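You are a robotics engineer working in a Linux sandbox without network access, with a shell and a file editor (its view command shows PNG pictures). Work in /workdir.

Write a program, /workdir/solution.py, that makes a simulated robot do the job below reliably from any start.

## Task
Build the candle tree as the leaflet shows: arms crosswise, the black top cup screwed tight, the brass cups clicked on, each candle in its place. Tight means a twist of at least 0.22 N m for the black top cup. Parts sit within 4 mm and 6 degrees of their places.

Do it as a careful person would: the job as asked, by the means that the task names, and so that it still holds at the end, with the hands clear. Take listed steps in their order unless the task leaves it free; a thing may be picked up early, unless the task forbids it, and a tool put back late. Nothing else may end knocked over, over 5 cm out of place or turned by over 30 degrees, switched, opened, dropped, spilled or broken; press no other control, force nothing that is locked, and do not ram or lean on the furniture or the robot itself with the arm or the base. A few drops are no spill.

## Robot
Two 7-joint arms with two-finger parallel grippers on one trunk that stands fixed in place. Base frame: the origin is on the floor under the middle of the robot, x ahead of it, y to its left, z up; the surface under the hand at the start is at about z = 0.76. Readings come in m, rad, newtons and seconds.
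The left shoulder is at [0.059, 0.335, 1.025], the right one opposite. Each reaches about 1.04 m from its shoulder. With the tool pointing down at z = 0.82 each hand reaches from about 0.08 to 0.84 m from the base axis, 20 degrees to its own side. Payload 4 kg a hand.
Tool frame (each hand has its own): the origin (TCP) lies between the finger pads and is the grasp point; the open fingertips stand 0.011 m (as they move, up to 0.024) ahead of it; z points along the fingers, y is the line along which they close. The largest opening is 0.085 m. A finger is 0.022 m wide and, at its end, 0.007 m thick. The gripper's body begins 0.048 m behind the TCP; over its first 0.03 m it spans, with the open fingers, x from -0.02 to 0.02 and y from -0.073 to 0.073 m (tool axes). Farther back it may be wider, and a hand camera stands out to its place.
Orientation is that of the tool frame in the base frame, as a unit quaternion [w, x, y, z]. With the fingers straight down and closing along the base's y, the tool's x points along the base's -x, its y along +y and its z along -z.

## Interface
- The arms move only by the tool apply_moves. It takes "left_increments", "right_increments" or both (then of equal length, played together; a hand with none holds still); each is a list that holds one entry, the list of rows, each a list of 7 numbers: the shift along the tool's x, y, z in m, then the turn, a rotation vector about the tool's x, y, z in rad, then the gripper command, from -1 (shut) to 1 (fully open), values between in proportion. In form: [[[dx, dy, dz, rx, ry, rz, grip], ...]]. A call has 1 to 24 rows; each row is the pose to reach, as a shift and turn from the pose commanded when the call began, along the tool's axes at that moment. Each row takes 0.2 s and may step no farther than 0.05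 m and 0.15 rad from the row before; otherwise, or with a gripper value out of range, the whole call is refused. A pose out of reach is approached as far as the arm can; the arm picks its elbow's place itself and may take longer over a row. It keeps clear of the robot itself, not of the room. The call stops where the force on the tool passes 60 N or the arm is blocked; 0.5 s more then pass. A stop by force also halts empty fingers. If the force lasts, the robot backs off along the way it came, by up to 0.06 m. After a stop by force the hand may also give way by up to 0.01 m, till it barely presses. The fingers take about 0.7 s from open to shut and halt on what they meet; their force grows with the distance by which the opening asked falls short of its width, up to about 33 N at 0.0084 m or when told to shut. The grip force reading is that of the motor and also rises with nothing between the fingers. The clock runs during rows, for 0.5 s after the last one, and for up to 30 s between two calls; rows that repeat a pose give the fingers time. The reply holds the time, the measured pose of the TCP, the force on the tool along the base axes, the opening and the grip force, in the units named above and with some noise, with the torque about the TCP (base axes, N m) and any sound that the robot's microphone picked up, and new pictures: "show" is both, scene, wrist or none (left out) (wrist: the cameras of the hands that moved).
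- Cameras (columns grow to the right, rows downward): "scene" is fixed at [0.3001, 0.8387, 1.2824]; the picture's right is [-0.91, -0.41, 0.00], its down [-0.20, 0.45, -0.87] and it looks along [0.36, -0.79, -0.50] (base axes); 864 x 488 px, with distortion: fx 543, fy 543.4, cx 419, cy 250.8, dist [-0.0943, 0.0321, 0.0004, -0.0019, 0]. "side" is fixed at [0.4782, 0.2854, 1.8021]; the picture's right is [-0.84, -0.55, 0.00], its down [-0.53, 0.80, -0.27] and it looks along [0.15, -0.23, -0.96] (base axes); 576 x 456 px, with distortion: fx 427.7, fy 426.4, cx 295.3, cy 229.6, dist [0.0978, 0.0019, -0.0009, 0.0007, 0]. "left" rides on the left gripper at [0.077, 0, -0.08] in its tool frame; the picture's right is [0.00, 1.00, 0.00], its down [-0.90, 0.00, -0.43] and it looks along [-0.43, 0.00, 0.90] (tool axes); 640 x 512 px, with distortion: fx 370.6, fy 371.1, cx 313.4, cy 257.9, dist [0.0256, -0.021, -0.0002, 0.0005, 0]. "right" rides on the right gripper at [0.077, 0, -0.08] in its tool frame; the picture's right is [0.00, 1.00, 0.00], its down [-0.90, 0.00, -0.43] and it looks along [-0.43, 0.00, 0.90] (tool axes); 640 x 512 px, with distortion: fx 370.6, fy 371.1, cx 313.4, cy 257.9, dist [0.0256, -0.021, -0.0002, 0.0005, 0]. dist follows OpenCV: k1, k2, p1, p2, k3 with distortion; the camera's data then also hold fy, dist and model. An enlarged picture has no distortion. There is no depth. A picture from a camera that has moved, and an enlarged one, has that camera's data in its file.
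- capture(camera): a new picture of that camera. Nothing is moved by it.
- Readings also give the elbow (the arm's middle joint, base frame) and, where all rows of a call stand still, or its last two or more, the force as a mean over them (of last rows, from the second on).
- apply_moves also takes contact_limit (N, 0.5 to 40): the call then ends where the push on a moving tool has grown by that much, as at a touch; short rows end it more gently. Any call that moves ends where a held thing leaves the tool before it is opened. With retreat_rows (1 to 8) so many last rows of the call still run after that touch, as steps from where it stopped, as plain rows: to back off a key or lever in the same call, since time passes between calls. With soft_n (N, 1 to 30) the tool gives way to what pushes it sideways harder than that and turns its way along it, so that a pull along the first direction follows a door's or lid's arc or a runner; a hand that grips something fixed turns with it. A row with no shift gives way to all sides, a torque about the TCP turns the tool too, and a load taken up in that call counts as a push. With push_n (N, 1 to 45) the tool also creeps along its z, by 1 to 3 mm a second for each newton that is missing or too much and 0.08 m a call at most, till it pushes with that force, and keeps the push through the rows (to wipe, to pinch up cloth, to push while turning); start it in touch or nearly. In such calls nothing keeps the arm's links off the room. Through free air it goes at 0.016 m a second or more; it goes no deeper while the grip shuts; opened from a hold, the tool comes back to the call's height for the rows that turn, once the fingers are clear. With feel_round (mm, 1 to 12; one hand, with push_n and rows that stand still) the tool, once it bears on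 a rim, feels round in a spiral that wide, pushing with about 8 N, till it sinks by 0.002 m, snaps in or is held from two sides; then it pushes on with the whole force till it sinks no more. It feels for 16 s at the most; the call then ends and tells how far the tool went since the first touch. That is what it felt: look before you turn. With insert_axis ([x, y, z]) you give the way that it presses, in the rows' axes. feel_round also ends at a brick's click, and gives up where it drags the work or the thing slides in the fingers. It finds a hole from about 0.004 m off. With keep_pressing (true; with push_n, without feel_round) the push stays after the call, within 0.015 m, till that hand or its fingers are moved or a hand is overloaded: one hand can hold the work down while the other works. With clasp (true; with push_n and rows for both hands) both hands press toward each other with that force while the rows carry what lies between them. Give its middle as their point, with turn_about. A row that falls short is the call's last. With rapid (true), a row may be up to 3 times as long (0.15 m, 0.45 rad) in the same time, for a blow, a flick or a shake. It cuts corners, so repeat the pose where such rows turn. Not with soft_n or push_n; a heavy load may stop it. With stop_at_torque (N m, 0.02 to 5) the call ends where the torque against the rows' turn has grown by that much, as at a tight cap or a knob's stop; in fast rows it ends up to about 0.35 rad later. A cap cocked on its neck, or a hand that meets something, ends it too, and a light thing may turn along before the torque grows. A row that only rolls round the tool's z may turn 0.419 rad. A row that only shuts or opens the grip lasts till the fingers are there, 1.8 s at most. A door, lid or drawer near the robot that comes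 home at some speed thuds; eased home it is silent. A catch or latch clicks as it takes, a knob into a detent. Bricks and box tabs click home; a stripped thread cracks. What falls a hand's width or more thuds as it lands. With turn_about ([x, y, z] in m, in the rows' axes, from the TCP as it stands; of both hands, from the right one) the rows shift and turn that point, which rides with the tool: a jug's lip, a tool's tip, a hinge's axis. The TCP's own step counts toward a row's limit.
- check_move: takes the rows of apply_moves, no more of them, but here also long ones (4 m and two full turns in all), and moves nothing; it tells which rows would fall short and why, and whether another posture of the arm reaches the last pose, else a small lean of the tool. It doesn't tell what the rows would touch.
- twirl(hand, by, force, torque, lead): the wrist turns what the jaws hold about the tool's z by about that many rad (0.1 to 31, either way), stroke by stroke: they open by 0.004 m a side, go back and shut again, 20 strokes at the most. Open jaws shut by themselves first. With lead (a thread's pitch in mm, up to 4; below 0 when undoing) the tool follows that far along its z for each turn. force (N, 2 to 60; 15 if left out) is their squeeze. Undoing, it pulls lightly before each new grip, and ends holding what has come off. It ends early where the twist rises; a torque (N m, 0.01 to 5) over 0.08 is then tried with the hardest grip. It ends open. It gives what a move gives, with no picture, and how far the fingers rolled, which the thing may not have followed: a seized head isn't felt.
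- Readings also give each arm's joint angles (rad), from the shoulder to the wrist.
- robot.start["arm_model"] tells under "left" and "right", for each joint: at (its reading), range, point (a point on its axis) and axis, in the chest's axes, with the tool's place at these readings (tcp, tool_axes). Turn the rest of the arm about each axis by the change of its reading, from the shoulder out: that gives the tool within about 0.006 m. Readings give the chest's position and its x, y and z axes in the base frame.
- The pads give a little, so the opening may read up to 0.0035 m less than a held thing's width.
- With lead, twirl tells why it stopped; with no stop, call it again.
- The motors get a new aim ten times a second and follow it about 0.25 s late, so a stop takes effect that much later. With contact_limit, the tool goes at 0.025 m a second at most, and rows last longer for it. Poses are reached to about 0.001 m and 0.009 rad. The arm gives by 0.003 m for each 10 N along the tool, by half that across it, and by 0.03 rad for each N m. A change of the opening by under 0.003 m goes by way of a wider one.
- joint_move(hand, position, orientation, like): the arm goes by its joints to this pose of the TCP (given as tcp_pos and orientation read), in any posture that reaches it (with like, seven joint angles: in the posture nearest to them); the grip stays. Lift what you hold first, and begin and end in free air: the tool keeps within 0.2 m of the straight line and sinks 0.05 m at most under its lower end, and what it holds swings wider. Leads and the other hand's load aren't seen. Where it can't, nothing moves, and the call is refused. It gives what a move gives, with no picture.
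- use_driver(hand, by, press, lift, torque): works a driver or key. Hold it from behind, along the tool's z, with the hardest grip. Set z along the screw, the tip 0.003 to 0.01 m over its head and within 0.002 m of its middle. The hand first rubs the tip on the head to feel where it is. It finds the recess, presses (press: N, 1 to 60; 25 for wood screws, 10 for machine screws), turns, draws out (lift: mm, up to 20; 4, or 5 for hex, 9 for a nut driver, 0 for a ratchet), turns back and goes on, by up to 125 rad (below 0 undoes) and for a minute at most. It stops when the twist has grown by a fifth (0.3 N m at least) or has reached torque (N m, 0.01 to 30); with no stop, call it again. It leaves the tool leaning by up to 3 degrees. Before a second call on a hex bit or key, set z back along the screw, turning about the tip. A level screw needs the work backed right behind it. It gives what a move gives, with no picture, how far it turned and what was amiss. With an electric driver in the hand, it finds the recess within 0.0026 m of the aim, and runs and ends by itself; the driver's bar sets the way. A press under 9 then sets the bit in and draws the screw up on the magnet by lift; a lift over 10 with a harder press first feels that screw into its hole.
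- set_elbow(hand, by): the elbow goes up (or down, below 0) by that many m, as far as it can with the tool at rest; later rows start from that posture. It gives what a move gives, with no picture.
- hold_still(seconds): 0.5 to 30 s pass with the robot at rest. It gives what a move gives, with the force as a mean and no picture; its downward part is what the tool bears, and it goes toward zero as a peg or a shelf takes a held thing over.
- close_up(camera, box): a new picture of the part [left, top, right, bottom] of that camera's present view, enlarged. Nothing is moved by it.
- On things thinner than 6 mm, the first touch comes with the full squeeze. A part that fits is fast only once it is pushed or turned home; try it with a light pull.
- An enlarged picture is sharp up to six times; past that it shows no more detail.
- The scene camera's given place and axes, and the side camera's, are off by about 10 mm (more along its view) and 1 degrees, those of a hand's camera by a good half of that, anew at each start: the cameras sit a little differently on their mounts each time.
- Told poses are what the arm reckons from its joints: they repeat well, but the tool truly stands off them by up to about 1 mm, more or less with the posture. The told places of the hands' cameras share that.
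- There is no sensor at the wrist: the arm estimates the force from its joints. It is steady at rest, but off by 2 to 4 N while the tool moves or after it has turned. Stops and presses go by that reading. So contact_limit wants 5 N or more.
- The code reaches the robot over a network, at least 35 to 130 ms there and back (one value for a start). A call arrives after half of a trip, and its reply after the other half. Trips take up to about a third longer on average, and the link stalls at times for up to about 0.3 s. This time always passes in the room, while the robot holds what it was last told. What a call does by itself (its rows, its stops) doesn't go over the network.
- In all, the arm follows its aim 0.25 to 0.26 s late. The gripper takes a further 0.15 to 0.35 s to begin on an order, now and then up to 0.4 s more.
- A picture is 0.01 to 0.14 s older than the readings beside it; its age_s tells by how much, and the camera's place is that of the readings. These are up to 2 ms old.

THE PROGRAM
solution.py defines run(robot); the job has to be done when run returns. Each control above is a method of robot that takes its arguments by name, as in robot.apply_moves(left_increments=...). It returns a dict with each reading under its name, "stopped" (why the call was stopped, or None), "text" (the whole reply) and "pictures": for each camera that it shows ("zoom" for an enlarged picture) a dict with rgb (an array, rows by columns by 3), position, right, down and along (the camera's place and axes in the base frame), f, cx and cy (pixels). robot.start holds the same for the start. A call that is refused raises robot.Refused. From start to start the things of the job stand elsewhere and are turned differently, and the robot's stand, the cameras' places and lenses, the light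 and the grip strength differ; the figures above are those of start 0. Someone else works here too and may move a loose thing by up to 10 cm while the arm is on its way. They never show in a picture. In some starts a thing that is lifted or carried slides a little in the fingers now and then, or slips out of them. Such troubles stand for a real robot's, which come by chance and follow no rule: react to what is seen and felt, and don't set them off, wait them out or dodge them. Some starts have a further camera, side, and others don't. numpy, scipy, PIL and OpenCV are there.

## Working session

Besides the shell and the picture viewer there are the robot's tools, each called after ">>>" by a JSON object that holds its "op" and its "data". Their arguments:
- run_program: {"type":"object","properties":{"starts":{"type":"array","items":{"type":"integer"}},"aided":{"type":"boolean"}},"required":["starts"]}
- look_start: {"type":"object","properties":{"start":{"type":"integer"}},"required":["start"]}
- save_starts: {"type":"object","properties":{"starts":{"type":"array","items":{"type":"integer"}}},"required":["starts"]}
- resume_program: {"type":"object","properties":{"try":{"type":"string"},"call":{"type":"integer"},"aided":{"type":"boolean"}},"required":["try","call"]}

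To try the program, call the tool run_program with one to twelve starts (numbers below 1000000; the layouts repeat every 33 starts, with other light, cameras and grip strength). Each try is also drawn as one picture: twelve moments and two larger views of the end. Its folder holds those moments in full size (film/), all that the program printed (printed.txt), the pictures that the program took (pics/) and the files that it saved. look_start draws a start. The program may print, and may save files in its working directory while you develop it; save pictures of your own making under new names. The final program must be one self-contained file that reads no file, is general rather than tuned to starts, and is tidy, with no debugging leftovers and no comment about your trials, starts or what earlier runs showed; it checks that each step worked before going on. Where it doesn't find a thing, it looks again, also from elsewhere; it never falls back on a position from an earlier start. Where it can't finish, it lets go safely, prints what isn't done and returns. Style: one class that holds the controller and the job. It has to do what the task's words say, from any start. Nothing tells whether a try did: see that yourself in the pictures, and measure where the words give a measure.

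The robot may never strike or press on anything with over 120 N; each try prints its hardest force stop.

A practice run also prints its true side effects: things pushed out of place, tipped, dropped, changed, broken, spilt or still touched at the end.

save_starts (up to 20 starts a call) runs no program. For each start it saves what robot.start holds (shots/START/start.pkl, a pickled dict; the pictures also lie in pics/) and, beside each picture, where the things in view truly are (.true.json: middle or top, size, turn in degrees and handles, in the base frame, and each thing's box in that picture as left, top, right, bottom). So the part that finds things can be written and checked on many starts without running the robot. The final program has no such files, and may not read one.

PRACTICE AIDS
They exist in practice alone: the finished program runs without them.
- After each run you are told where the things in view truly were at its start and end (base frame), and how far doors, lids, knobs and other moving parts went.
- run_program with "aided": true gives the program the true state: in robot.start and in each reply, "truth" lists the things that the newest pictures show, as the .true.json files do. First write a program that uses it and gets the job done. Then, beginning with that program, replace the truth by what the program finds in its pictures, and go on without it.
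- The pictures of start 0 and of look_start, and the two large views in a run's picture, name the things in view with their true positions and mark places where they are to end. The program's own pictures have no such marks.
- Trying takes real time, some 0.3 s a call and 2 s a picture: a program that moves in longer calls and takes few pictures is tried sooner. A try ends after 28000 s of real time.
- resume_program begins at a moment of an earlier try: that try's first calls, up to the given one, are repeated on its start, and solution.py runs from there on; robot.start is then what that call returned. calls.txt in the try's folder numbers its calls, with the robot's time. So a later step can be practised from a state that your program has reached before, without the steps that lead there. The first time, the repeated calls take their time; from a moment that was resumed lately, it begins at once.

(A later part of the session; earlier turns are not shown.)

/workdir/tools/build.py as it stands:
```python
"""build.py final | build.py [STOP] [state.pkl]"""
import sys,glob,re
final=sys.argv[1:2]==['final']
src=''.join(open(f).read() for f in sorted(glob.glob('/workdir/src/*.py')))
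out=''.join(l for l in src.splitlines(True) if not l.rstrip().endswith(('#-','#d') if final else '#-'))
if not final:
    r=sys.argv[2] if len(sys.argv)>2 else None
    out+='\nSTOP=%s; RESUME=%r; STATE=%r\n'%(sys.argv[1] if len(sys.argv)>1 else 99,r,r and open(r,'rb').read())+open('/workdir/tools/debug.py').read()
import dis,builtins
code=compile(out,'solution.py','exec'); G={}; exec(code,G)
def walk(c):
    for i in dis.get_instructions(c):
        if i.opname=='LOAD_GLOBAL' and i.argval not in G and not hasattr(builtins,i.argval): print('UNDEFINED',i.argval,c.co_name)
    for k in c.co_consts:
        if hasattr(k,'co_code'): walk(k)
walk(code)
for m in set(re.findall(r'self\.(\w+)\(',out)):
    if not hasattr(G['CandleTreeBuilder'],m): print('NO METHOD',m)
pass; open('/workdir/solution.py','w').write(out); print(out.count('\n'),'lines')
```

>>> {"op": "run_program", "data": {"starts": [231,232,233,238,243,248,254,255,258,260,261,263], "aided": false}}

```text
start 231: the program ran to its end; ended at 1269 s after 752 calls; force stops 0; side effects: none; picture: runs/040_start231/film.png
truly, at the start (base frame, m): candle tree base middle [0.708, 0.11, 0.831], turned -33.0 degrees; wide green bead middle [0.61, 0.356, 0.784], turned 110.0 degrees; round red bead middle [0.692, 0.387, 0.787], turned -6.0 degrees; slim white bead middle [0.783, 0.394, 0.782], turned -21.0 degrees; long wooden arm middle [0.696, 0.472, 0.776], turned 178.0 degrees; short wooden arm middle [0.554, 0.161, 0.769], turned 78.0 degrees; green taper candle middle [0.726, -0.075, 0.807], turned 49.0 degrees; green taper candle middle [0.67, 0.008, 0.77], turned 0.0 degrees; white taper candle middle [0.672, -0.196, 0.807], turned 75.0 degrees; white taper candle middle [0.801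, 0.01, 0.77], turned 0.0 degrees; red taper candle middle [0.742, -0.116, 0.807], turned -167.0 degrees; black top cup middle [0.528, -0.228, 0.776], turned -99.0 degrees; brass candle cup middle [0.572, -0.118, 0.784], turned -132.0 degrees; brass candle cup middle [0.563, 0.043, 0.775], turned -19.0 degrees; brass candle cup middle [0.718, -0.311, 0.775], turned 102.0 degrees; brass candle cup middle [0.72, -0.198, 0.784], turned -90.0 degrees
truly, at the end (base frame, m): candle tree base middle [0.703, 0.11, 0.831], turned -44.0 degrees; wide green bead middle [0.703, 0.11, 0.797], turned 82.0 degrees; round red bead middle [0.703, 0.11, 0.84], turned -47.0 degrees; slim white bead middle [0.703, 0.11, 0.881], turned -53.0 degrees; long wooden arm middle [0.703, 0.11, 0.821], turned -135.0 degrees; short wooden arm middle [0.703, 0.11, 0.867], turned 135.0 degrees; green taper candle middle [0.634, 0.04, 0.872], turned 57.0 degrees; green taper candle middle [0.772, 0.179, 0.872], turned -159.0 degrees; white taper candle middle [0.661, 0.153, 0.918], turned 100.0 degrees; white taper candle middle [0.745, 0.068, 0.918], turned -135.0 degrees; red taper candle middle [0.703, 0.111, 0.944], turned 164.0 degrees; black top cup middle [0.703, 0.11, 0.909], turned 93.0 degrees; brass candle cup middle [0.771, 0.18, 0.837], turned -116.0 degrees; brass candle cup middle [0.745, 0.068, 0.883], turned -19.0 degrees; brass candle cup middle [0.661, 0.153, 0.883], turned 146.0 degrees; brass candle cup middle [0.634, 0.04, 0.837], turned -72.0 degrees
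Setback: the left arm came to its limits.
The candle tree is built.

start 232: the program ran to its end; ended at 1195 s after 742 calls; force stops 0; side effects: none; picture: runs/040_start232/film.png
truly, at the start (base frame, m): candle tree base middle [0.747, 0.014, 0.831], turned -86.0 degrees; wide green bead middle [0.565, 0.071, 0.775], turned 124.0 degrees; round red bead middle [0.681, 0.13, 0.778], turned -71.0 degrees; slim white bead middle [0.537, 0.261, 0.772], turned 88.0 degrees; long wooden arm middle [0.736, 0.437, 0.775], turned 82.0 degrees; short wooden arm middle [0.684, 0.266, 0.784], turned -17.0 degrees; green taper candle middle [0.601, -0.227, 0.807], turned 7.0 degrees; green taper candle middle [0.684, -0.217, 0.807], turned 91.0 degrees; white taper candle middle [0.764, -0.263, 0.807], turned -146.0 degrees; white taper candle middle [0.667, -0.258, 0.807], turned -111.0 degrees; red taper candle middle [0.745, -0.213, 0.807], turned 25.0 degrees; black top cup middle [0.615, -0.058, 0.775], turned 163.0 degrees; brass candle cup middle [0.58, -0.148, 0.784], turned 96.0 degrees; brass candle cup middle [0.555, -0.32, 0.775], turned -52.0 degrees; brass candle cup middle [0.681, -0.122, 0.775], turned 37.0 degrees; brass candle cup middle [0.72, -0.336, 0.784], turned -74.0 degrees
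truly, at the end (base frame, m): candle tree base middle [0.746, 0.013, 0.831], turned -89.0 degrees; wide green bead middle [0.746, 0.013, 0.797], turned 117.0 degrees; round red bead middle [0.747, 0.013, 0.84], turned -85.0 degrees; slim white bead middle [0.747, 0.012, 0.881], turned -161.0 degrees; long wooden arm middle [0.746, 0.012, 0.821], turned 91.0 degrees; short wooden arm middle [0.747, 0.012, 0.867], turned 0.0 degrees; green taper candle middle [0.745, 0.11, 0.872], turned 15.0 degrees; green taper candle middle [0.747, -0.085, 0.872], turned 98.0 degrees; white taper candle middle [0.686, 0.012, 0.918], turned -118.0 degrees; white taper candle middle [0.806, 0.013, 0.918], turned -125.0 degrees; red taper candle middle [0.746, 0.013, 0.944], turned 45.0 degrees; black top cup middle [0.746, 0.013, 0.909], turned 134.0 degrees; brass candle cup middle [0.745, 0.11, 0.837], turned 129.0 degrees; brass candle cup middle [0.747, -0.086, 0.837], turned -17.0 degrees; brass candle cup middle [0.806, 0.013, 0.883], turned 55.0 degrees; brass candle cup middle [0.686, 0.012, 0.883], turned -77.0 degrees
Setback: the long arm slipped out of the fingers.
The candle tree is built.

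start 233: the program ran to its end; ended at 1038 s after 658 calls; force stops 0; side effects: none; picture: runs/040_start233/film.png
truly, at the start (base frame, m): candle tree base middle [0.635, 0.017, 0.831], turned -170.0 degrees; wide green bead middle [0.633, 0.213, 0.784], turned 136.0 degrees; round red bead middle [0.51, 0.048, 0.778], turned -118.0 degrees; slim white bead middle [0.499, 0.251, 0.782], turned -6.0 degrees; long wooden arm middle [0.597, 0.422, 0.779], turned -113.0 degrees; short wooden arm middle [0.612, 0.272, 0.786], turned -3.0 degrees; green taper candle middle [0.776, -0.31, 0.77], turned -90.0 degrees; green taper candle middle [0.569, -0.199, 0.807], turned 76.0 degrees; white taper candle middle [0.632, -0.361, 0.807], turned -135.0 degrees; white taper candle middle [0.569, -0.146, 0.77], turned -11.0 degrees; red taper candle middle [0.585, -0.355, 0.807], turned -8.0 degrees; black top cup middle [0.467, -0.253, 0.784], turned 144.0 degrees; brass candle cup middle [0.501, -0.034, 0.775], turned 164.0 degrees; brass candle cup middle [0.663, -0.156, 0.775], turned -29.0 degrees; brass candle cup middle [0.509, -0.118, 0.775], turned 90.0 degrees; brass candle cup middle [0.56, -0.453, 0.775], turned -108.0 degrees
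truly, at the end (base frame, m): candle tree base middle [0.629, 0.014, 0.831], turned -180.0 degrees; wide green bead middle [0.629, 0.014, 0.797], turned 102.0 degrees; round red bead middle [0.629, 0.014, 0.84], turned -95.0 degrees; slim white bead middle [0.629, 0.014, 0.881], turned -44.0 degrees; long wooden arm middle [0.629, 0.014, 0.821], turned 90.0 degrees; short wooden arm middle [0.629, 0.014, 0.867], turned -1.0 degrees; green taper candle middle [0.628, -0.084, 0.872], turned -17.0 degrees; green taper candle middle [0.63, 0.112, 0.872], turned 99.0 degrees; white taper candle middle [0.689, 0.014, 0.918], turned -102.0 degrees; white taper candle middle [0.568, 0.015, 0.918], turned -160.0 degrees; red taper candle middle [0.629, 0.014, 0.944], turned 21.0 degrees; black top cup middle [0.629, 0.014, 0.909], turned 90.0 degrees; brass candle cup middle [0.63, 0.112, 0.837], turned 122.0 degrees; brass candle cup middle [0.569, 0.015, 0.883], turned -63.0 degrees; brass candle cup middle [0.689, 0.013, 0.883], turned 119.0 degrees; brass candle cup middle [0.628, -0.084, 0.837], turned -67.0 degrees
The candle tree is built.

start 238: the program ran to its end; ended at 1071 s after 621 calls; force stops 0; side effects: none; picture: runs/040_start238/film.png
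truly, at the start (base frame, m): candle tree base middle [0.604, 0.101, 0.831], turned 178.0 degrees; wide green bead middle [0.404, 0.36, 0.781], turned -56.0 degrees; round red bead middle [0.545, 0.308, 0.787], turned -90.0 degrees; slim white bead middle [0.471, 0.313, 0.782], turned -36.0 degrees; long wooden arm middle [0.547, 0.47, 0.782], turned -21.0 degrees; short wooden arm middle [0.589, 0.237, 0.769], turned 4.0 degrees; green taper candle middle [0.463, -0.001, 0.77], turned -8.0 degrees; green taper candle middle [0.645, -0.212, 0.811], turned -90.0 degrees; white taper candle middle [0.571, -0.1, 0.807], turned 106.0 degrees; white taper candle middle [0.768, -0.001, 0.77], turned 175.0 degrees; red taper candle middle [0.498, -0.045, 0.807], turned -113.0 degrees; black top cup middle [0.402, -0.184, 0.776], turned 136.0 degrees; brass candle cup middle [0.392, -0.118, 0.775], turned -133.0 degrees; brass candle cup middle [0.492, -0.23, 0.784], turned 145.0 degrees; brass candle cup middle [0.415, 0.047, 0.775], turned -72.0 degrees; brass candle cup middle [0.569, -0.254, 0.777], turned 173.0 degrees
truly, at the end (base frame, m): candle tree base middle [0.604, 0.105, 0.831], turned 171.0 degrees; wide green bead middle [0.604, 0.105, 0.797], turned -91.0 degrees; round red bead middle [0.605, 0.105, 0.84], turned -140.0 degrees; slim white bead middle [0.604, 0.105, 0.881], turned -55.0 degrees; long wooden arm middle [0.604, 0.105, 0.821], turned -9.0 degrees; short wooden arm middle [0.604, 0.105, 0.867], turned 81.0 degrees; green taper candle middle [0.508, 0.12, 0.872], turned -69.0 degrees; green taper candle middle [0.701, 0.09, 0.872], turned -79.0 degrees; white taper candle middle [0.614, 0.165, 0.918], turned 137.0 degrees; white taper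 candle middle [0.595, 0.046, 0.918], turned 128.0 degrees; red taper candle middle [0.604, 0.105, 0.944], turned -92.0 degrees; black top cup middle [0.604, 0.105, 0.909], turned -57.0 degrees; brass candle cup middle [0.614, 0.164, 0.883], turned -107.0 degrees; brass candle cup middle [0.701, 0.09, 0.837], turned 119.0 degrees; brass candle cup middle [0.595, 0.046, 0.883], turned -115.0 degrees; brass candle cup middle [0.507, 0.12, 0.837], turned -122.0 degrees
The candle tree is built.

start 243: the program ran to its end; ended at 1071 s after 713 calls; force stops 0; side effects: none; picture: runs/040_start243/film.png
truly, at the start (base frame, m): candle tree base middle [0.739, 0.095, 0.831], turned 1.0 degrees; wide green bead middle [0.616, 0.079, 0.775], turned -120.0 degrees; round red bead middle [0.763, 0.277, 0.787], turned 35.0 degrees; slim white bead middle [0.782, 0.371, 0.782], turned -114.0 degrees; long wooden arm middle [0.724, 0.532, 0.774], turned 128.0 degrees; short wooden arm middle [0.628, 0.239, 0.769], turned 173.0 degrees; green taper candle middle [0.736, -0.149, 0.807], turned -150.0 degrees; green taper candle middle [0.666, -0.086, 0.807], turned 71.0 degrees; white taper candle middle [0.67, -0.133, 0.807], turned -151.0 degrees; white taper candle middle [0.673, -0.214, 0.807], turned 151.0 degrees; red taper candle middle [0.82, 0.009, 0.77], turned -1.0 degrees; black top cup middle [0.62, -0.299, 0.775], turned -96.0 degrees; brass candle cup middle [0.552, -0.135, 0.777], turned 139.0 degrees; brass candle cup middle [0.592, 0.002, 0.775], turned -9.0 degrees; brass candle cup middle [0.664, -0.015, 0.775], turned -88.0 degrees; brass candle cup middle [0.71, -0.325, 0.775], turned -12.0 degrees
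truly, at the end (base frame, m): candle tree base middle [0.729, 0.09, 0.831], turned -16.0 degrees; wide green bead middle [0.729, 0.09, 0.797], turned -118.0 degrees; round red bead middle [0.728, 0.09, 0.84], turned 3.0 degrees; slim white bead middle [0.728, 0.089, 0.881], turned -147.0 degrees; long wooden arm middle [0.729, 0.09, 0.821], turned 74.0 degrees; short wooden arm middle [0.729, 0.09, 0.867], turned 163.0 degrees; green taper candle middle [0.701, -0.004, 0.872], turned -132.0 degrees; green taper candle middle [0.756, 0.184, 0.872], turned 120.0 degrees; white taper candle middle [0.786, 0.072, 0.918], turned -136.0 degrees; white taper candle middle [0.671, 0.106, 0.918], turned 170.0 degrees; red taper candle middle [0.729, 0.09, 0.944], turned -102.0 degrees; black top cup middle [0.729, 0.09, 0.909], turned -128.0 degrees; brass candle cup middle [0.786, 0.072, 0.883], turned 148.0 degrees; brass candle cup middle [0.756, 0.184, 0.837], turned 32.0 degrees; brass candle cup middle [0.701, -0.004, 0.837], turned -40.0 degrees; brass candle cup middle [0.671, 0.107, 0.883], turned -25.0 degrees
The candle tree is built.

start 248: the program ran to its end; ended at 980 s after 592 calls; force stops 0; side effects: none; picture: runs/040_start248/film.png
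truly, at the start (base frame, m): candle tree base middle [0.651, 0.153, 0.831], turned -96.0 degrees; wide green bead middle [0.506, 0.254, 0.775], turned -161.0 degrees; round red bead middle [0.536, 0.443, 0.787], turned -132.0 degrees; slim white bead middle [0.801, 0.391, 0.772], turned 88.0 degrees; long wooden arm middle [0.617, 0.586, 0.774], turned 44.0 degrees; short wooden arm middle [0.707, 0.407, 0.778], turned -85.0 degrees; green taper candle middle [0.683, -0.088, 0.807], turned -156.0 degrees; green taper candle middle [0.745, -0.162, 0.811], turned -90.0 degrees; white taper candle middle [0.616, -0.135, 0.807], turned -89.0 degrees; white taper candle middle [0.713, 0.062, 0.77], turned 0.0 degrees; red taper candle middle [0.566, 0.007, 0.807], turned -92.0 degrees; black top cup middle [0.487, -0.006, 0.775], turned -41.0 degrees; brass candle cup middle [0.517, 0.082, 0.775], turned 152.0 degrees; brass candle cup middle [0.614, -0.289, 0.775], turned 178.0 degrees; brass candle cup middle [0.519, -0.134, 0.784], turned -80.0 degrees; brass candle cup middle [0.654, -0.213, 0.775], turned 33.0 degrees
truly, at the end (base frame, m): candle tree base middle [0.655, 0.152, 0.831], turned -113.0 degrees; wide green bead middle [0.656, 0.152, 0.797], turned 176.0 degrees; round red bead middle [0.656, 0.151, 0.84], turned 157.0 degrees; slim white bead middle [0.655, 0.151, 0.881], turned -4.0 degrees; long wooden arm middle [0.655, 0.152, 0.821], turned -114.0 degrees; short wooden arm middle [0.655, 0.152, 0.867], turned 156.0 degrees; green taper candle middle [0.695, 0.241, 0.872], turned -124.0 degrees; green taper candle middle [0.615, 0.062, 0.872], turned -70.0 degrees; white taper candle middle [0.71, 0.127, 0.918], turned -66.0 degrees;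 white taper candle middle [0.6, 0.176, 0.918], turned -14.0 degrees; red taper candle middle [0.655, 0.152, 0.944], turned -83.0 degrees; black top cup middle [0.655, 0.152, 0.909], turned -87.0 degrees; brass candle cup middle [0.71, 0.127, 0.883], turned 164.0 degrees; brass candle cup middle [0.6, 0.176, 0.883], turned -149.0 degrees; brass candle cup middle [0.694, 0.242, 0.837], turned -42.0 degrees; brass candle cup middle [0.615, 0.062, 0.837], turned 52.0 degrees
The candle tree is built.

start 254: the program ran to its end; ended at 1459 s after 801 calls; force stops 0; side effects: tree cup2 on the floor; picture: runs/040_start254/film.png
truly, at the start (base frame, m): candle tree base middle [0.647, 0.008, 0.831], turned 177.0 degrees; wide green bead middle [0.546, 0.173, 0.78], turned -115.0 degrees; round red bead middle [0.763, 0.053, 0.778], turned -117.0 degrees; slim white bead middle [0.804, 0.271, 0.782], turned -108.0 degrees; long wooden arm middle [0.71, 0.421, 0.774], turned -44.0 degrees; short wooden arm middle [0.691, 0.281, 0.786], turned -2.0 degrees; green taper candle middle [0.575, -0.095, 0.77], turned -179.0 degrees; green taper candle middle [0.804, -0.314, 0.811], turned -89.0 degrees; white taper candle middle [0.674, -0.391, 0.77], turned -179.0 degrees; white taper candle middle [0.615, -0.255, 0.807], turned -83.0 degrees; red taper candle middle [0.667, -0.2, 0.807], turned 125.0 degrees; black top cup middle [0.692, -0.13, 0.775], turned -146.0 degrees; brass candle cup middle [0.74, -0.239, 0.784], turned 81.0 degrees; brass candle cup middle [0.553, -0.261, 0.775], turned 67.0 degrees; brass candle cup middle [0.527, 0.026, 0.775], turned -122.0 degrees; brass candle cup middle [0.587, -0.392, 0.775], turned -173.0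 degrees
truly, at the end (base frame, m): candle tree base middle [0.644, 0.008, 0.831], turned 171.0 degrees; wide green bead middle [0.645, 0.008, 0.797], turned -155.0 degrees; round red bead middle [0.644, 0.007, 0.84], turned -89.0 degrees; slim white bead middle [0.644, 0.007, 0.881], turned -137.0 degrees; long wooden arm middle [0.644, 0.007, 0.821], turned -100.0 degrees; short wooden arm middle [0.645, 0.007, 0.867], turned -10.0 degrees; green taper candle middle [0.616, -0.482, 0.798], turned 131.0 degrees; green taper candle middle [0.804, -0.314, 0.811], turned -89.0 degrees; white taper candle middle [0.674, -0.391, 0.77], turned -179.0 degrees; white taper candle middle [0.615, -0.255, 0.807], turned -83.0 degrees; red taper candle middle [0.667, -0.2, 0.807], turned 125.0 degrees; black top cup middle [0.644, 0.008, 0.909], turned 135.0 degrees; brass candle cup middle [0.704, -0.003, 0.883], turned 96.0 degrees; brass candle cup middle [0.628, -0.089, 0.837], turned 84.0 degrees; brass candle cup middle [0.27, -0.01, 0.018], turned 69.0 degrees; brass candle cup middle [0.661, 0.104, 0.837], turned -159.0 degrees
Setback: the brass cup slipped out of the fingers.
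Setback: no brass cup is to be seen.
Setback: no brass cup is to be seen.
Setback: no brass cup is to be seen.
Setback: no brass cup is to be seen.
Setback: no brass cup is to be seen.
Setback: no brass cup is to be seen.
Setback: no brass cup is to be seen.
Setback: no brass cup is to be seen.
Not fitted: brass cup, green candle, green candle, white candle, white candle, red candle.

start 255: the program ran to its end; ended at 1154 s after 682 calls; force stops 0; side effects: none; picture: runs/040_start255/film.png
truly, at the start (base frame, m): candle tree base middle [0.614, 0.071, 0.831], turned 35.0 degrees; wide green bead middle [0.576, 0.267, 0.784], turned 170.0 degrees; round red bead middle [0.453, 0.119, 0.778], turned -1.0 degrees; slim white bead middle [0.71, 0.406, 0.782], turned -38.0 degrees; long wooden arm middle [0.581, 0.456, 0.775], turned 38.0 degrees; short wooden arm middle [0.623, 0.338, 0.786], turned 1.0 degrees; green taper candle middle [0.685, -0.04, 0.77], turned -180.0 degrees; green taper candle middle [0.514, -0.24, 0.807], turned -95.0 degrees; white taper candle middle [0.648, -0.237, 0.807], turned 4.0 degrees; white taper candle middle [0.531, -0.037, 0.77], turned -1.0 degrees; red taper candle middle [0.486, -0.181, 0.807], turned -105.0 degrees; black top cup middle [0.479, -0.339, 0.775], turned 69.0 degrees; brass candle cup middle [0.589, -0.068, 0.775], turned 105.0 degrees; brass candle cup middle [0.469, -0.001, 0.775], turned 103.0 degrees; brass candle cup middle [0.469, -0.07, 0.777], turned -76.0 degrees; brass candle cup middle [0.553, -0.34, 0.775], turned 103.0 degrees
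truly, at the end (base frame, m): candle tree base middle [0.607, 0.073, 0.831], turned 24.0 degrees; wide green bead middle [0.608, 0.074, 0.797], turned 150.0 degrees; round red bead middle [0.607, 0.073, 0.84], turned -54.0 degrees; slim white bead middle [0.607, 0.073, 0.881], turned -74.0 degrees; long wooden arm middle [0.607, 0.073, 0.821], turned -66.0 degrees; short wooden arm middle [0.607, 0.073, 0.867], turned 23.0 degrees; green taper candle middle [0.568, 0.163, 0.872], turned 108.0 degrees; green taper candle middle [0.647, -0.017, 0.872], turned -86.0 degrees; white taper candle middle [0.663, 0.097, 0.918], turned 30.0 degrees; white taper candle middle [0.552, 0.05, 0.918], turned -68.0 degrees; red taper candle middle [0.607, 0.073, 0.944], turned -107.0 degrees; black top cup middle [0.607, 0.073, 0.909], turned 47.0 degrees; brass candle cup middle [0.568, 0.163, 0.837], turned 112.0 degrees; brass candle cup middle [0.662, 0.097, 0.883], turned 114.0 degrees; brass candle cup middle [0.552, 0.049, 0.883], turned -92.0 degrees; brass candle cup middle [0.647, -0.017, 0.837], turned 125.0 degrees
Setback: the long arm isn't where it was seen.
The candle tree is built.

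start 258: the program ran to its end; ended at 1008 s after 617 calls; force stops 0; side effects: none; picture: runs/040_start258/film.png
truly, at the start (base frame, m): candle tree base middle [0.63, -0.017, 0.831], turned 142.0 degrees; wide green bead middle [0.483, -0.004, 0.775], turned 136.0 degrees; round red bead middle [0.559, 0.137, 0.787], turned 33.0 degrees; slim white bead middle [0.598, 0.213, 0.782], turned -27.0 degrees; long wooden arm middle [0.661, 0.266, 0.784], turned -4.0 degrees; short wooden arm middle [0.595, 0.353, 0.769], turned -10.0 degrees; green taper candle middle [0.637, -0.293, 0.807], turned 83.0 degrees; green taper candle middle [0.528, -0.278, 0.807], turned 159.0 degrees; white taper candle middle [0.541, -0.348, 0.807], turned -112.0 degrees; white taper candle middle [0.452, -0.298, 0.798], turned -162.0 degrees; red taper candle middle [0.667, -0.143, 0.77], turned 0.0 degrees; black top cup middle [0.555, -0.168, 0.775], turned -38.0 degrees; brass candle cup middle [0.478, -0.382, 0.784], turned -48.0 degrees; brass candle cup middle [0.562, -0.475, 0.775], turned -94.0 degrees; brass candle cup middle [0.58, -0.286, 0.784], turned 175.0 degrees; brass candle cup middle [0.456, -0.182, 0.775], turned -85.0 degrees
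truly, at the end (base frame, m): candle tree base middle [0.63, -0.017, 0.831], turned 142.0 degrees; wide green bead middle [0.63, -0.018, 0.797], turned 136.0 degrees; round red bead middle [0.631, -0.018, 0.84], turned 5.0 degrees; slim white bead middle [0.63, -0.018, 0.881], turned -32.0 degrees; long wooden arm middle [0.63, -0.017, 0.821], turned 52.0 degrees; short wooden arm middle [0.63, -0.018, 0.867], turned -39.0 degrees; green taper candle middle [0.691, 0.06, 0.872], turned 118.0 degrees; green taper candle middle [0.57, -0.094, 0.872], turned -166.0 degrees; white taper candle middle [0.676, -0.055, 0.918], turned -123.0 degrees; white taper candle middle [0.583, 0.02, 0.918], turned -106.0 degrees; red taper candle middle [0.63, -0.017, 0.944], turned -121.0 degrees; black top cup middle [0.63, -0.017, 0.909], turned -54.0 degrees; brass candle cup middle [0.583, 0.02, 0.883], turned -117.0 degrees; brass candle cup middle [0.677, -0.056, 0.883], turned -27.0 degrees; brass candle cup middle [0.57, -0.094, 0.837], turned -160.0 degrees; brass candle cup middle [0.691, 0.06, 0.837], turned -54.0 degrees
The candle tree is built.

start 260: the program ran to its end; ended at 1146 s after 715 calls; force stops 0; side effects: none; picture: runs/040_start260/film.png
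truly, at the start (base frame, m): candle tree base middle [0.61, -0.011, 0.831], turned 59.0 degrees; wide green bead middle [0.485, 0.173, 0.775], turned 175.0 degrees; round red bead middle [0.652, 0.13, 0.778], turned -37.0 degrees; slim white bead middle [0.551, 0.178, 0.782], turned 15.0 degrees; long wooden arm middle [0.645, 0.34, 0.786], turned 0.0 degrees; short wooden arm middle [0.629, 0.39, 0.769], turned 4.0 degrees; green taper candle middle [0.601, -0.324, 0.807], turned 57.0 degrees; green taper candle middle [0.613, -0.161, 0.807], turned 115.0 degrees; white taper candle middle [0.825, -0.158, 0.77], turned -89.0 degrees; white taper candle middle [0.644, -0.216, 0.807], turned 162.0 degrees; red taper candle middle [0.701, -0.183, 0.807], turned -42.0 degrees; black top cup middle [0.615, -0.389, 0.775], turned 158.0 degrees; brass candle cup middle [0.539, -0.163, 0.784], turned 11.0 degrees; brass candle cup middle [0.568, -0.267, 0.784], turned 153.0 degrees; brass candle cup middle [0.539, -0.409, 0.775], turned -45.0 degrees; brass candle cup middle [0.663, -0.275, 0.784], turned -127.0 degrees
truly, at the end (base frame, m): candle tree base middle [0.61, -0.015, 0.831], turned 55.0 degrees; wide green bead middle [0.611, -0.015, 0.797], turned 121.0 degrees; round red bead middle [0.611, -0.015, 0.84], turned -52.0 degrees; slim white bead middle [0.611, -0.015, 0.881], turned -20.0 degrees; long wooden arm middle [0.61, -0.015, 0.821], turned -35.0 degrees; short wooden arm middle [0.61, -0.015, 0.867], turned -125.0 degrees; green taper candle middle [0.69, -0.071, 0.872], turned 63.0 degrees; green taper candle middle [0.53, 0.041, 0.872], turned 124.0 degrees; white taper candle middle [0.576, -0.064, 0.918], turned -27.0 degrees; white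 taper candle middle [0.645, 0.034, 0.918], turned 166.0 degrees; red taper candle middle [0.61, -0.014, 0.944], turned -35.0 degrees; black top cup middle [0.61, -0.015, 0.909], turned 155.0 degrees; brass candle cup middle [0.576, -0.064, 0.883], turned 49.0 degrees; brass candle cup middle [0.645, 0.034, 0.883], turned 100.0 degrees; brass candle cup middle [0.69, -0.071, 0.837], turned -4.0 degrees; brass candle cup middle [0.53, 0.042, 0.837], turned -155.0 degrees
Setback: the hand met something over the short arm.
The candle tree is built.

start 261: the program ran to its end; ended at 1197 s after 704 calls; force stops 0; side effects: none; picture: runs/040_start261/film.png
truly, at the start (base frame, m): candle tree base middle [0.645, 0.015, 0.831], turned -90.0 degrees; wide green bead middle [0.474, 0.289, 0.784], turned -132.0 degrees; round red bead middle [0.53, 0.015, 0.778], turned 48.0 degrees; slim white bead middle [0.445, 0.218, 0.772], turned 105.0 degrees; long wooden arm middle [0.586, 0.424, 0.78], turned -140.0 degrees; short wooden arm middle [0.594, 0.324, 0.786], turned 11.0 degrees; green taper candle middle [0.587, -0.373, 0.788], turned -179.0 degrees; green taper candle middle [0.774, -0.271, 0.77], turned 90.0 degrees; white taper candle middle [0.645, -0.299, 0.807], turned 38.0 degrees; white taper candle middle [0.661, -0.194, 0.807], turned 7.0 degrees; red taper candle middle [0.78, -0.167, 0.77], turned 90.0 degrees; black top cup middle [0.585, -0.407, 0.775], turned -149.0 degrees; brass candle cup middle [0.509, -0.058, 0.775], turned 78.0 degrees; brass candle cup middle [0.454, -0.269, 0.775], turned 111.0 degrees; brass candle cup middle [0.585, 0.131, 0.775], turned 18.0 degrees; brass candle cup middle [0.452, 0.024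, 0.775], turned 61.0 degrees
truly, at the end (base frame, m): candle tree base middle [0.644, 0.013, 0.831], turned -99.0 degrees; wide green bead middle [0.645, 0.012, 0.797], turned -153.0 degrees; round red bead middle [0.644, 0.013, 0.84], turned 49.0 degrees; slim white bead middle [0.645, 0.013, 0.881], turned 153.0 degrees; long wooden arm middle [0.644, 0.013, 0.821], turned 82.0 degrees; short wooden arm middle [0.644, 0.013, 0.867], turned -8.0 degrees; green taper candle middle [0.657, 0.11, 0.872], turned -80.0 degrees; green taper candle middle [0.631, -0.084, 0.872], turned 114.0 degrees; white taper candle middle [0.585, 0.021, 0.918], turned 59.0 degrees; white taper candle middle [0.704, 0.005, 0.918], turned 26.0 degrees; red taper candle middle [0.645, 0.013, 0.944], turned 91.0 degrees; black top cup middle [0.644, 0.013, 0.909], turned -173.0 degrees; brass candle cup middle [0.704, 0.005, 0.883], turned 97.0 degrees; brass candle cup middle [0.631, -0.084, 0.837], turned 150.0 degrees; brass candle cup middle [0.585, 0.021, 0.883], turned 8.0 degrees; brass candle cup middle [0.657, 0.11, 0.837], turned 78.0 degrees
Setback: the white candle isn't where it was seen.
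The candle tree is built.

start 263: the program ran to its end; ended at 1169 s after 701 calls; force stops 0; side effects: none; picture: runs/040_start263/film.png
truly, at the start (base frame, m): candle tree base middle [0.592, 0.046, 0.831], turned -96.0 degrees; wide green bead middle [0.418, 0.215, 0.784], turned 3.0 degrees; round red bead middle [0.432, 0.058, 0.778], turned -42.0 degrees; slim white bead middle [0.605, 0.141, 0.772], turned 171.0 degrees; long wooden arm middle [0.479, 0.302, 0.784], turned 19.0 degrees; short wooden arm middle [0.605, 0.412, 0.769], turned -25.0 degrees; green taper candle middle [0.727, -0.225, 0.77], turned 90.0 degrees; green taper candle middle [0.599, -0.202, 0.807], turned 146.0 degrees; white taper candle middle [0.645, -0.168, 0.811], turned -90.0 degrees; white taper candle middle [0.365, -0.225, 0.77], turned 90.0 degrees; red taper candle middle [0.555, -0.092, 0.77], turned 180.0 degrees; black top cup middle [0.499, -0.373, 0.775], turned 141.0 degrees; brass candle cup middle [0.516, -0.216, 0.784], turned 43.0 degrees; brass candle cup middle [0.5, -0.298, 0.784], turned 105.0 degrees; brass candle cup middle [0.57, -0.438, 0.775], turned 73.0 degrees; brass candle cup middle [0.474, -0.085, 0.775], turned 162.0 degrees
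truly, at the end (base frame, m): candle tree base middle [0.59, 0.045, 0.831], turned -98.0 degrees; wide green bead middle [0.591, 0.045, 0.797], turned -19.0 degrees; round red bead middle [0.591, 0.045, 0.84], turned -28.0 degrees; slim white bead middle [0.591, 0.045, 0.881], turned 117.0 degrees; long wooden arm middle [0.591, 0.045, 0.821], turned -9.0 degrees; short wooden arm middle [0.591, 0.044, 0.867], turned -99.0 degrees; green taper candle middle [0.495, 0.06, 0.872], turned 70.0 degrees; green taper candle middle [0.687, 0.03, 0.872], turned 157.0 degrees; white taper candle middle [0.6, 0.104, 0.918], turned -68.0 degrees; white taper candle middle [0.582, -0.014, 0.918], turned -127.0 degrees; red taper candle middle [0.59, 0.045, 0.944], turned 117.0 degrees; black top cup middle [0.59, 0.045, 0.909], turned 177.0 degrees; brass candle cup middle [0.581, -0.015, 0.883], turned 40.0 degrees; brass candle cup middle [0.6, 0.104, 0.883], turned 109.0 degrees; brass candle cup middle [0.688, 0.03, 0.837], turned 133.0 degrees; brass candle cup middle [0.494, 0.06, 0.837], turned 172.0 degrees
The candle tree is built.
```

```bash
cd /workdir; ls runs/040_start254/pics | grep -v json | awk -F_ '$1>400 && $1<580' | tr '\n' ' '; cat exp/tight.py
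```

```text
405_left.png 407_left.png 409_left.png 411_left.png 413_left.png 415_left.png 417_left.png 419_left.png 421_left.png 426_zoom.png 431_zoom.png 433_zoom.png 441_left.png 443_left.png 445_left.png 447_left.png 449_left.png 452_left.png 456_right.png 458_right.png 460_right.png 462_right.png 464_right.png 466_right.png 471_zoom.png 473_zoom.png 475_zoom.png 480_zoom.png 482_zoom.png 486_zoom.png 487_right.png 488_zoom.png 491_zoom.png 516_zoom.png 519_zoom.png 521_zoom.png 528_zoom.png 529_right.png 530_zoom.png 532_zoom.png 556_zoom.png 559_zoom.png 561_zoom.png 567_zoom.png 568_right.png 569_zoom.png 571_zoom.png def rel(s):
    T = s.reading.get('truth') or []
    if not (any('black' in t['name'] for t in T) and any('base' in t['name'] for t in T)):
        T = T + sum((s.robot.capture(camera=c).get('truth') or [] for c in ('left', 'right')), [])
    try:
        c = [t for t in T if 'black' in t['name']][0]; b = [t for t in T if 'base' in t['name']][0]
        return '%d' % wrapped(c['yaw'] - b['yaw'], 360)
    except IndexError: return '?'
def check(s, r, place):
    seat = (s.tree @ place.local)[:3, 3]
    h = [h for h in s.hands.values() if not h.parked][0]
    h.grip = [g for g in grips(TOP_CUP, True) if abs(g.pose[0, 2]) < 0.01][0]
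    az = bearing(h.side, seat)
    s.travel(h, s.over(h, *s.round_cup(h, place, az))); s.locate_tree(h)
    s.settle(h, *s.round_cup(h, place, az), MM)
    out = [rel(s)]
    for tq in (0.15, 0.22, 0.27, 0.33):
        s.reading = s.robot.twirl(hand=h.side, by=0.6, force=15, lead=1.25, torque=tq)
        out.append('%s:%s%s' % (tq, rel(s), '' if 'torque asked' in s.reading['text'] else '(no stop)'))
    builtins.print('TIGHT', *out); log('TIGHT', *out)
_wrap('fasten', None, check)
```

View /workdir/runs/040_start254/film.png

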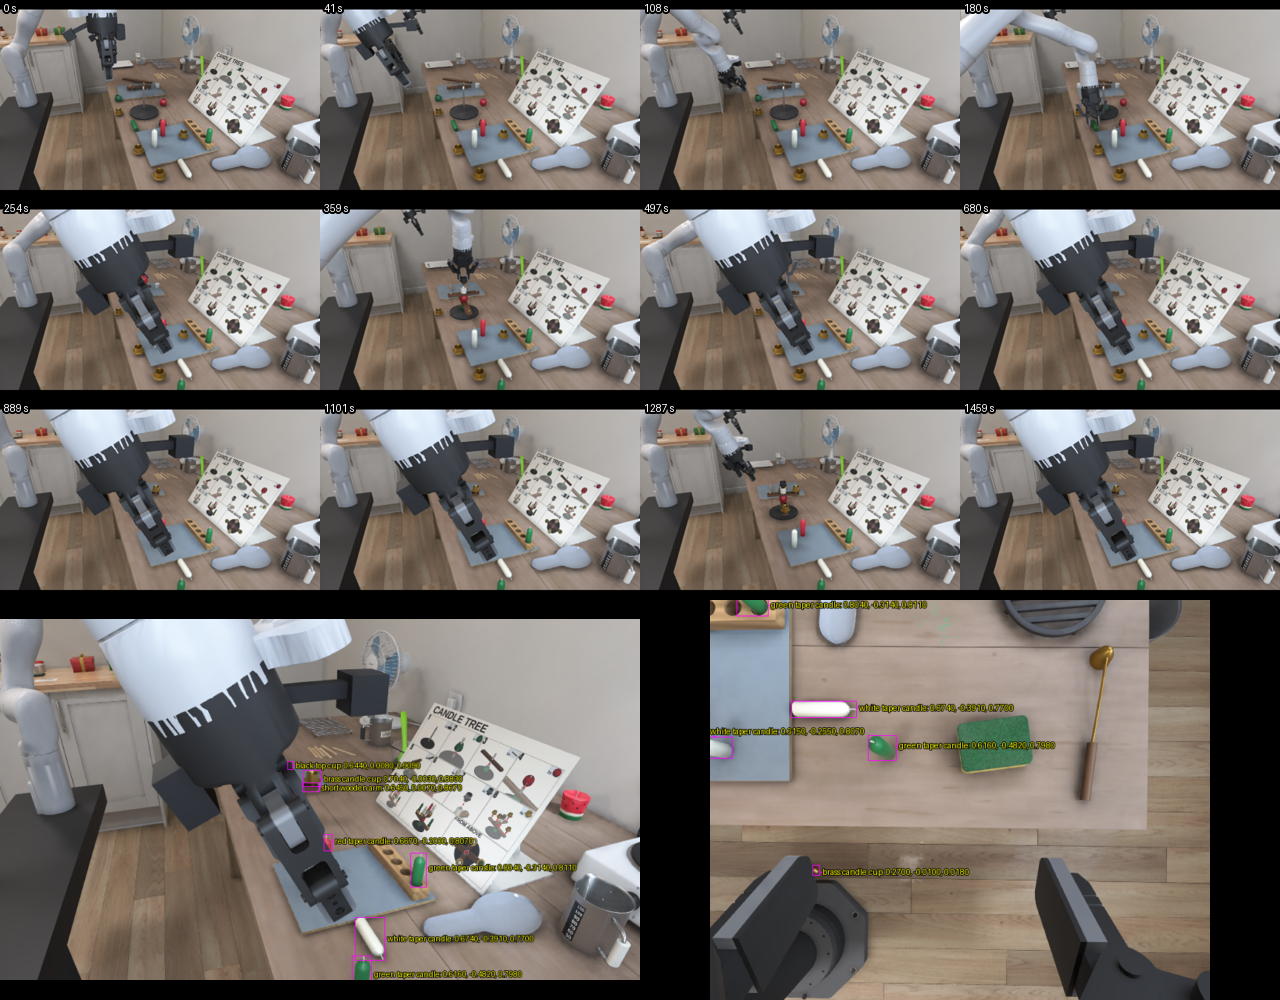

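```bash
cd /workdir; grep -l "slipped out" runs/*/printed.txt | tr '\n' ' '; echo; for f in $(grep -l "slipped out" runs/*/log.txt); do echo "## $f"; grep -B4 "slipped out" $f | grep -v "fit\|cover" | cut -c1-130; done | head -80; python tools/build.py 6; cat exp/tight.py >> solution.py
```

```text
runs/023_start3/printed.txt runs/025_start35/printed.txt runs/025_start45/printed.txt runs/029_start94/printed.txt runs/031_start97/printed.txt runs/035_start120/printed.txt runs/037_start224/printed.txt runs/040_start232/printed.txt runs/040_start254/printed.txt 
## runs/023_start3/log.txt
      #192 295s l settle 1 [732.6 -89.2 809.1] F [-1.1 -0.7 -0.4] Tz 0.16 w43.2
      #193 296s l settle 1 [732.7 -90.3 809.4] F [-1.4 -0.1  0.1] Tz 0.06 w43.2
      #194 298s l set_fingers 3 [732.0 -90.2 809.0] F [-1.  -0.6 -0.5] Tz 0.14 w27.7
      #195 300s l travel 20 [715.1 -18.4 877.4] F [-1.4 -0.7  0.4] Tz 0.12 w0.0 q [ 0.5  0.9 -0.1  1.2  0.3  0.6 -0.4] stopped in 
!! 195 Looking again, as the black top cup slipped out of the fingers.
## runs/025_start35/log.txt
      #163 297s l settle 2 [460.2 -249.7 808.7] F [-0.1 -1.4 -0.9] Tz 0.15 w42.8
      #164 298s l settle 1 [461.6 -249.8 808.4] F [ 0.4 -2.   0.2] Tz 0.15 w42.8
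      #165 299s l set_fingers 3 [461.2 -249.4 809.4] F [ 0.5 -1.   2.6] Tz 0.05 w27.2
      #166 301s l travel 19 [499.6 -174.0 869.3] F [ 0.7 -0.7  1.1] Tz 0.1 w0.0 q [ 1.4  0.8  0.7  1.5 -0.4  0.5 -0.4] stopped in 
!! 166 Setback: the black top cup slipped out of the fingers.
--
      #542 918s r settle 2 [564.6 -157.6 789.6] F [ 0.7  0.6 -0.2] Tz -0.07 w26.4
      #543 919s r set_fingers 3 [564.7 -157.6 789.7] F [ 0.8  0.6 -0.2] Tz -0.02 w20.4
      #544 923s r travel 14 [560.5 -194.8 876.7] F [0.6 0.8 0.1] Tz 0.02 w0.0 q [ 1.1  0.9  0.8  1.7  0.2  0.8 -0.4] heard: thud s
!! 544 Setback: the white candle slipped out of the fingers.
## runs/025_start45/log.txt
      #202 394s l settle 2 [611.1 634.4 786.8] F [-0.6  0.6  0.7] Tz 0.07 w41.6
      #203 396s l set_fingers 3 [611.1 634.6 786.8] F [0.2 0.2 0.6] Tz 0.1 w28.1
      #204 398s l travel 13 [649.5 453.5 854.2] F [ 1.5 -3.6  2.2] Tz 0.21 w0.0 q [-0.   0.6  0.2  1.8  0.   0.2 -0.3] stopped in 
!! 204 Setback: the short arm slipped out of the fingers.
## runs/029_start94/log.txt
      #93 194s l settle 2 [483.7 80.7 791.6] F [ 0.5  0.1 -0.1] Tz -0.2 w51.5
      #94 196s l set_fingers 3 [483.6 80.7 791.6] F [0.8 0.3 0.1] Tz -0.19 w37.1
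      #95 198s l travel 13 [563.4 45.7 927.0] F [-0.9  0.9  0.1] Tz -0.09 w0.0 q [-0.6  1.  -1.1  2.  -0.4 -0.1  1.5] stopped in r
!! 95 Setback: the red bead slipped out of the fingers.
## runs/031_start97/log.txt
  File "solution.py", line 1107, in travel
    if not self.go(hand, way[0], *way, rest=2):
           ~~~~~~~^^^^^^^^^^^^^^^^^^^^^^^^^^^^
  File "solution.py", line 1077, in go
    raise Trouble(f"the {name} slipped out of the fingers")
<run_path>.Trouble: the brass cup slipped out of the fingers
## runs/035_start120/log.txt
      #93 200s r settle 2 [476.3 338.6 800.7] F [-0.3 -2.1 -0.3] Tz 0.33 w52.4
      #94 203s r set_fingers 3 [476.3 338.5 800.6] F [-0.4 -2.2 -0.5] Tz 0.34 w37.2
      #95 206s r travel 17 [482.3 265.8 861.8] F [ 0.6 -1.2 -0.9] Tz 0.37 w0.0 q [ 1.3  0.9  0.1  1.5  1.7  0.6 -2.3] stopped in r
!! 95 Setback: the red bead slipped out of the fingers.
1958 lines
```

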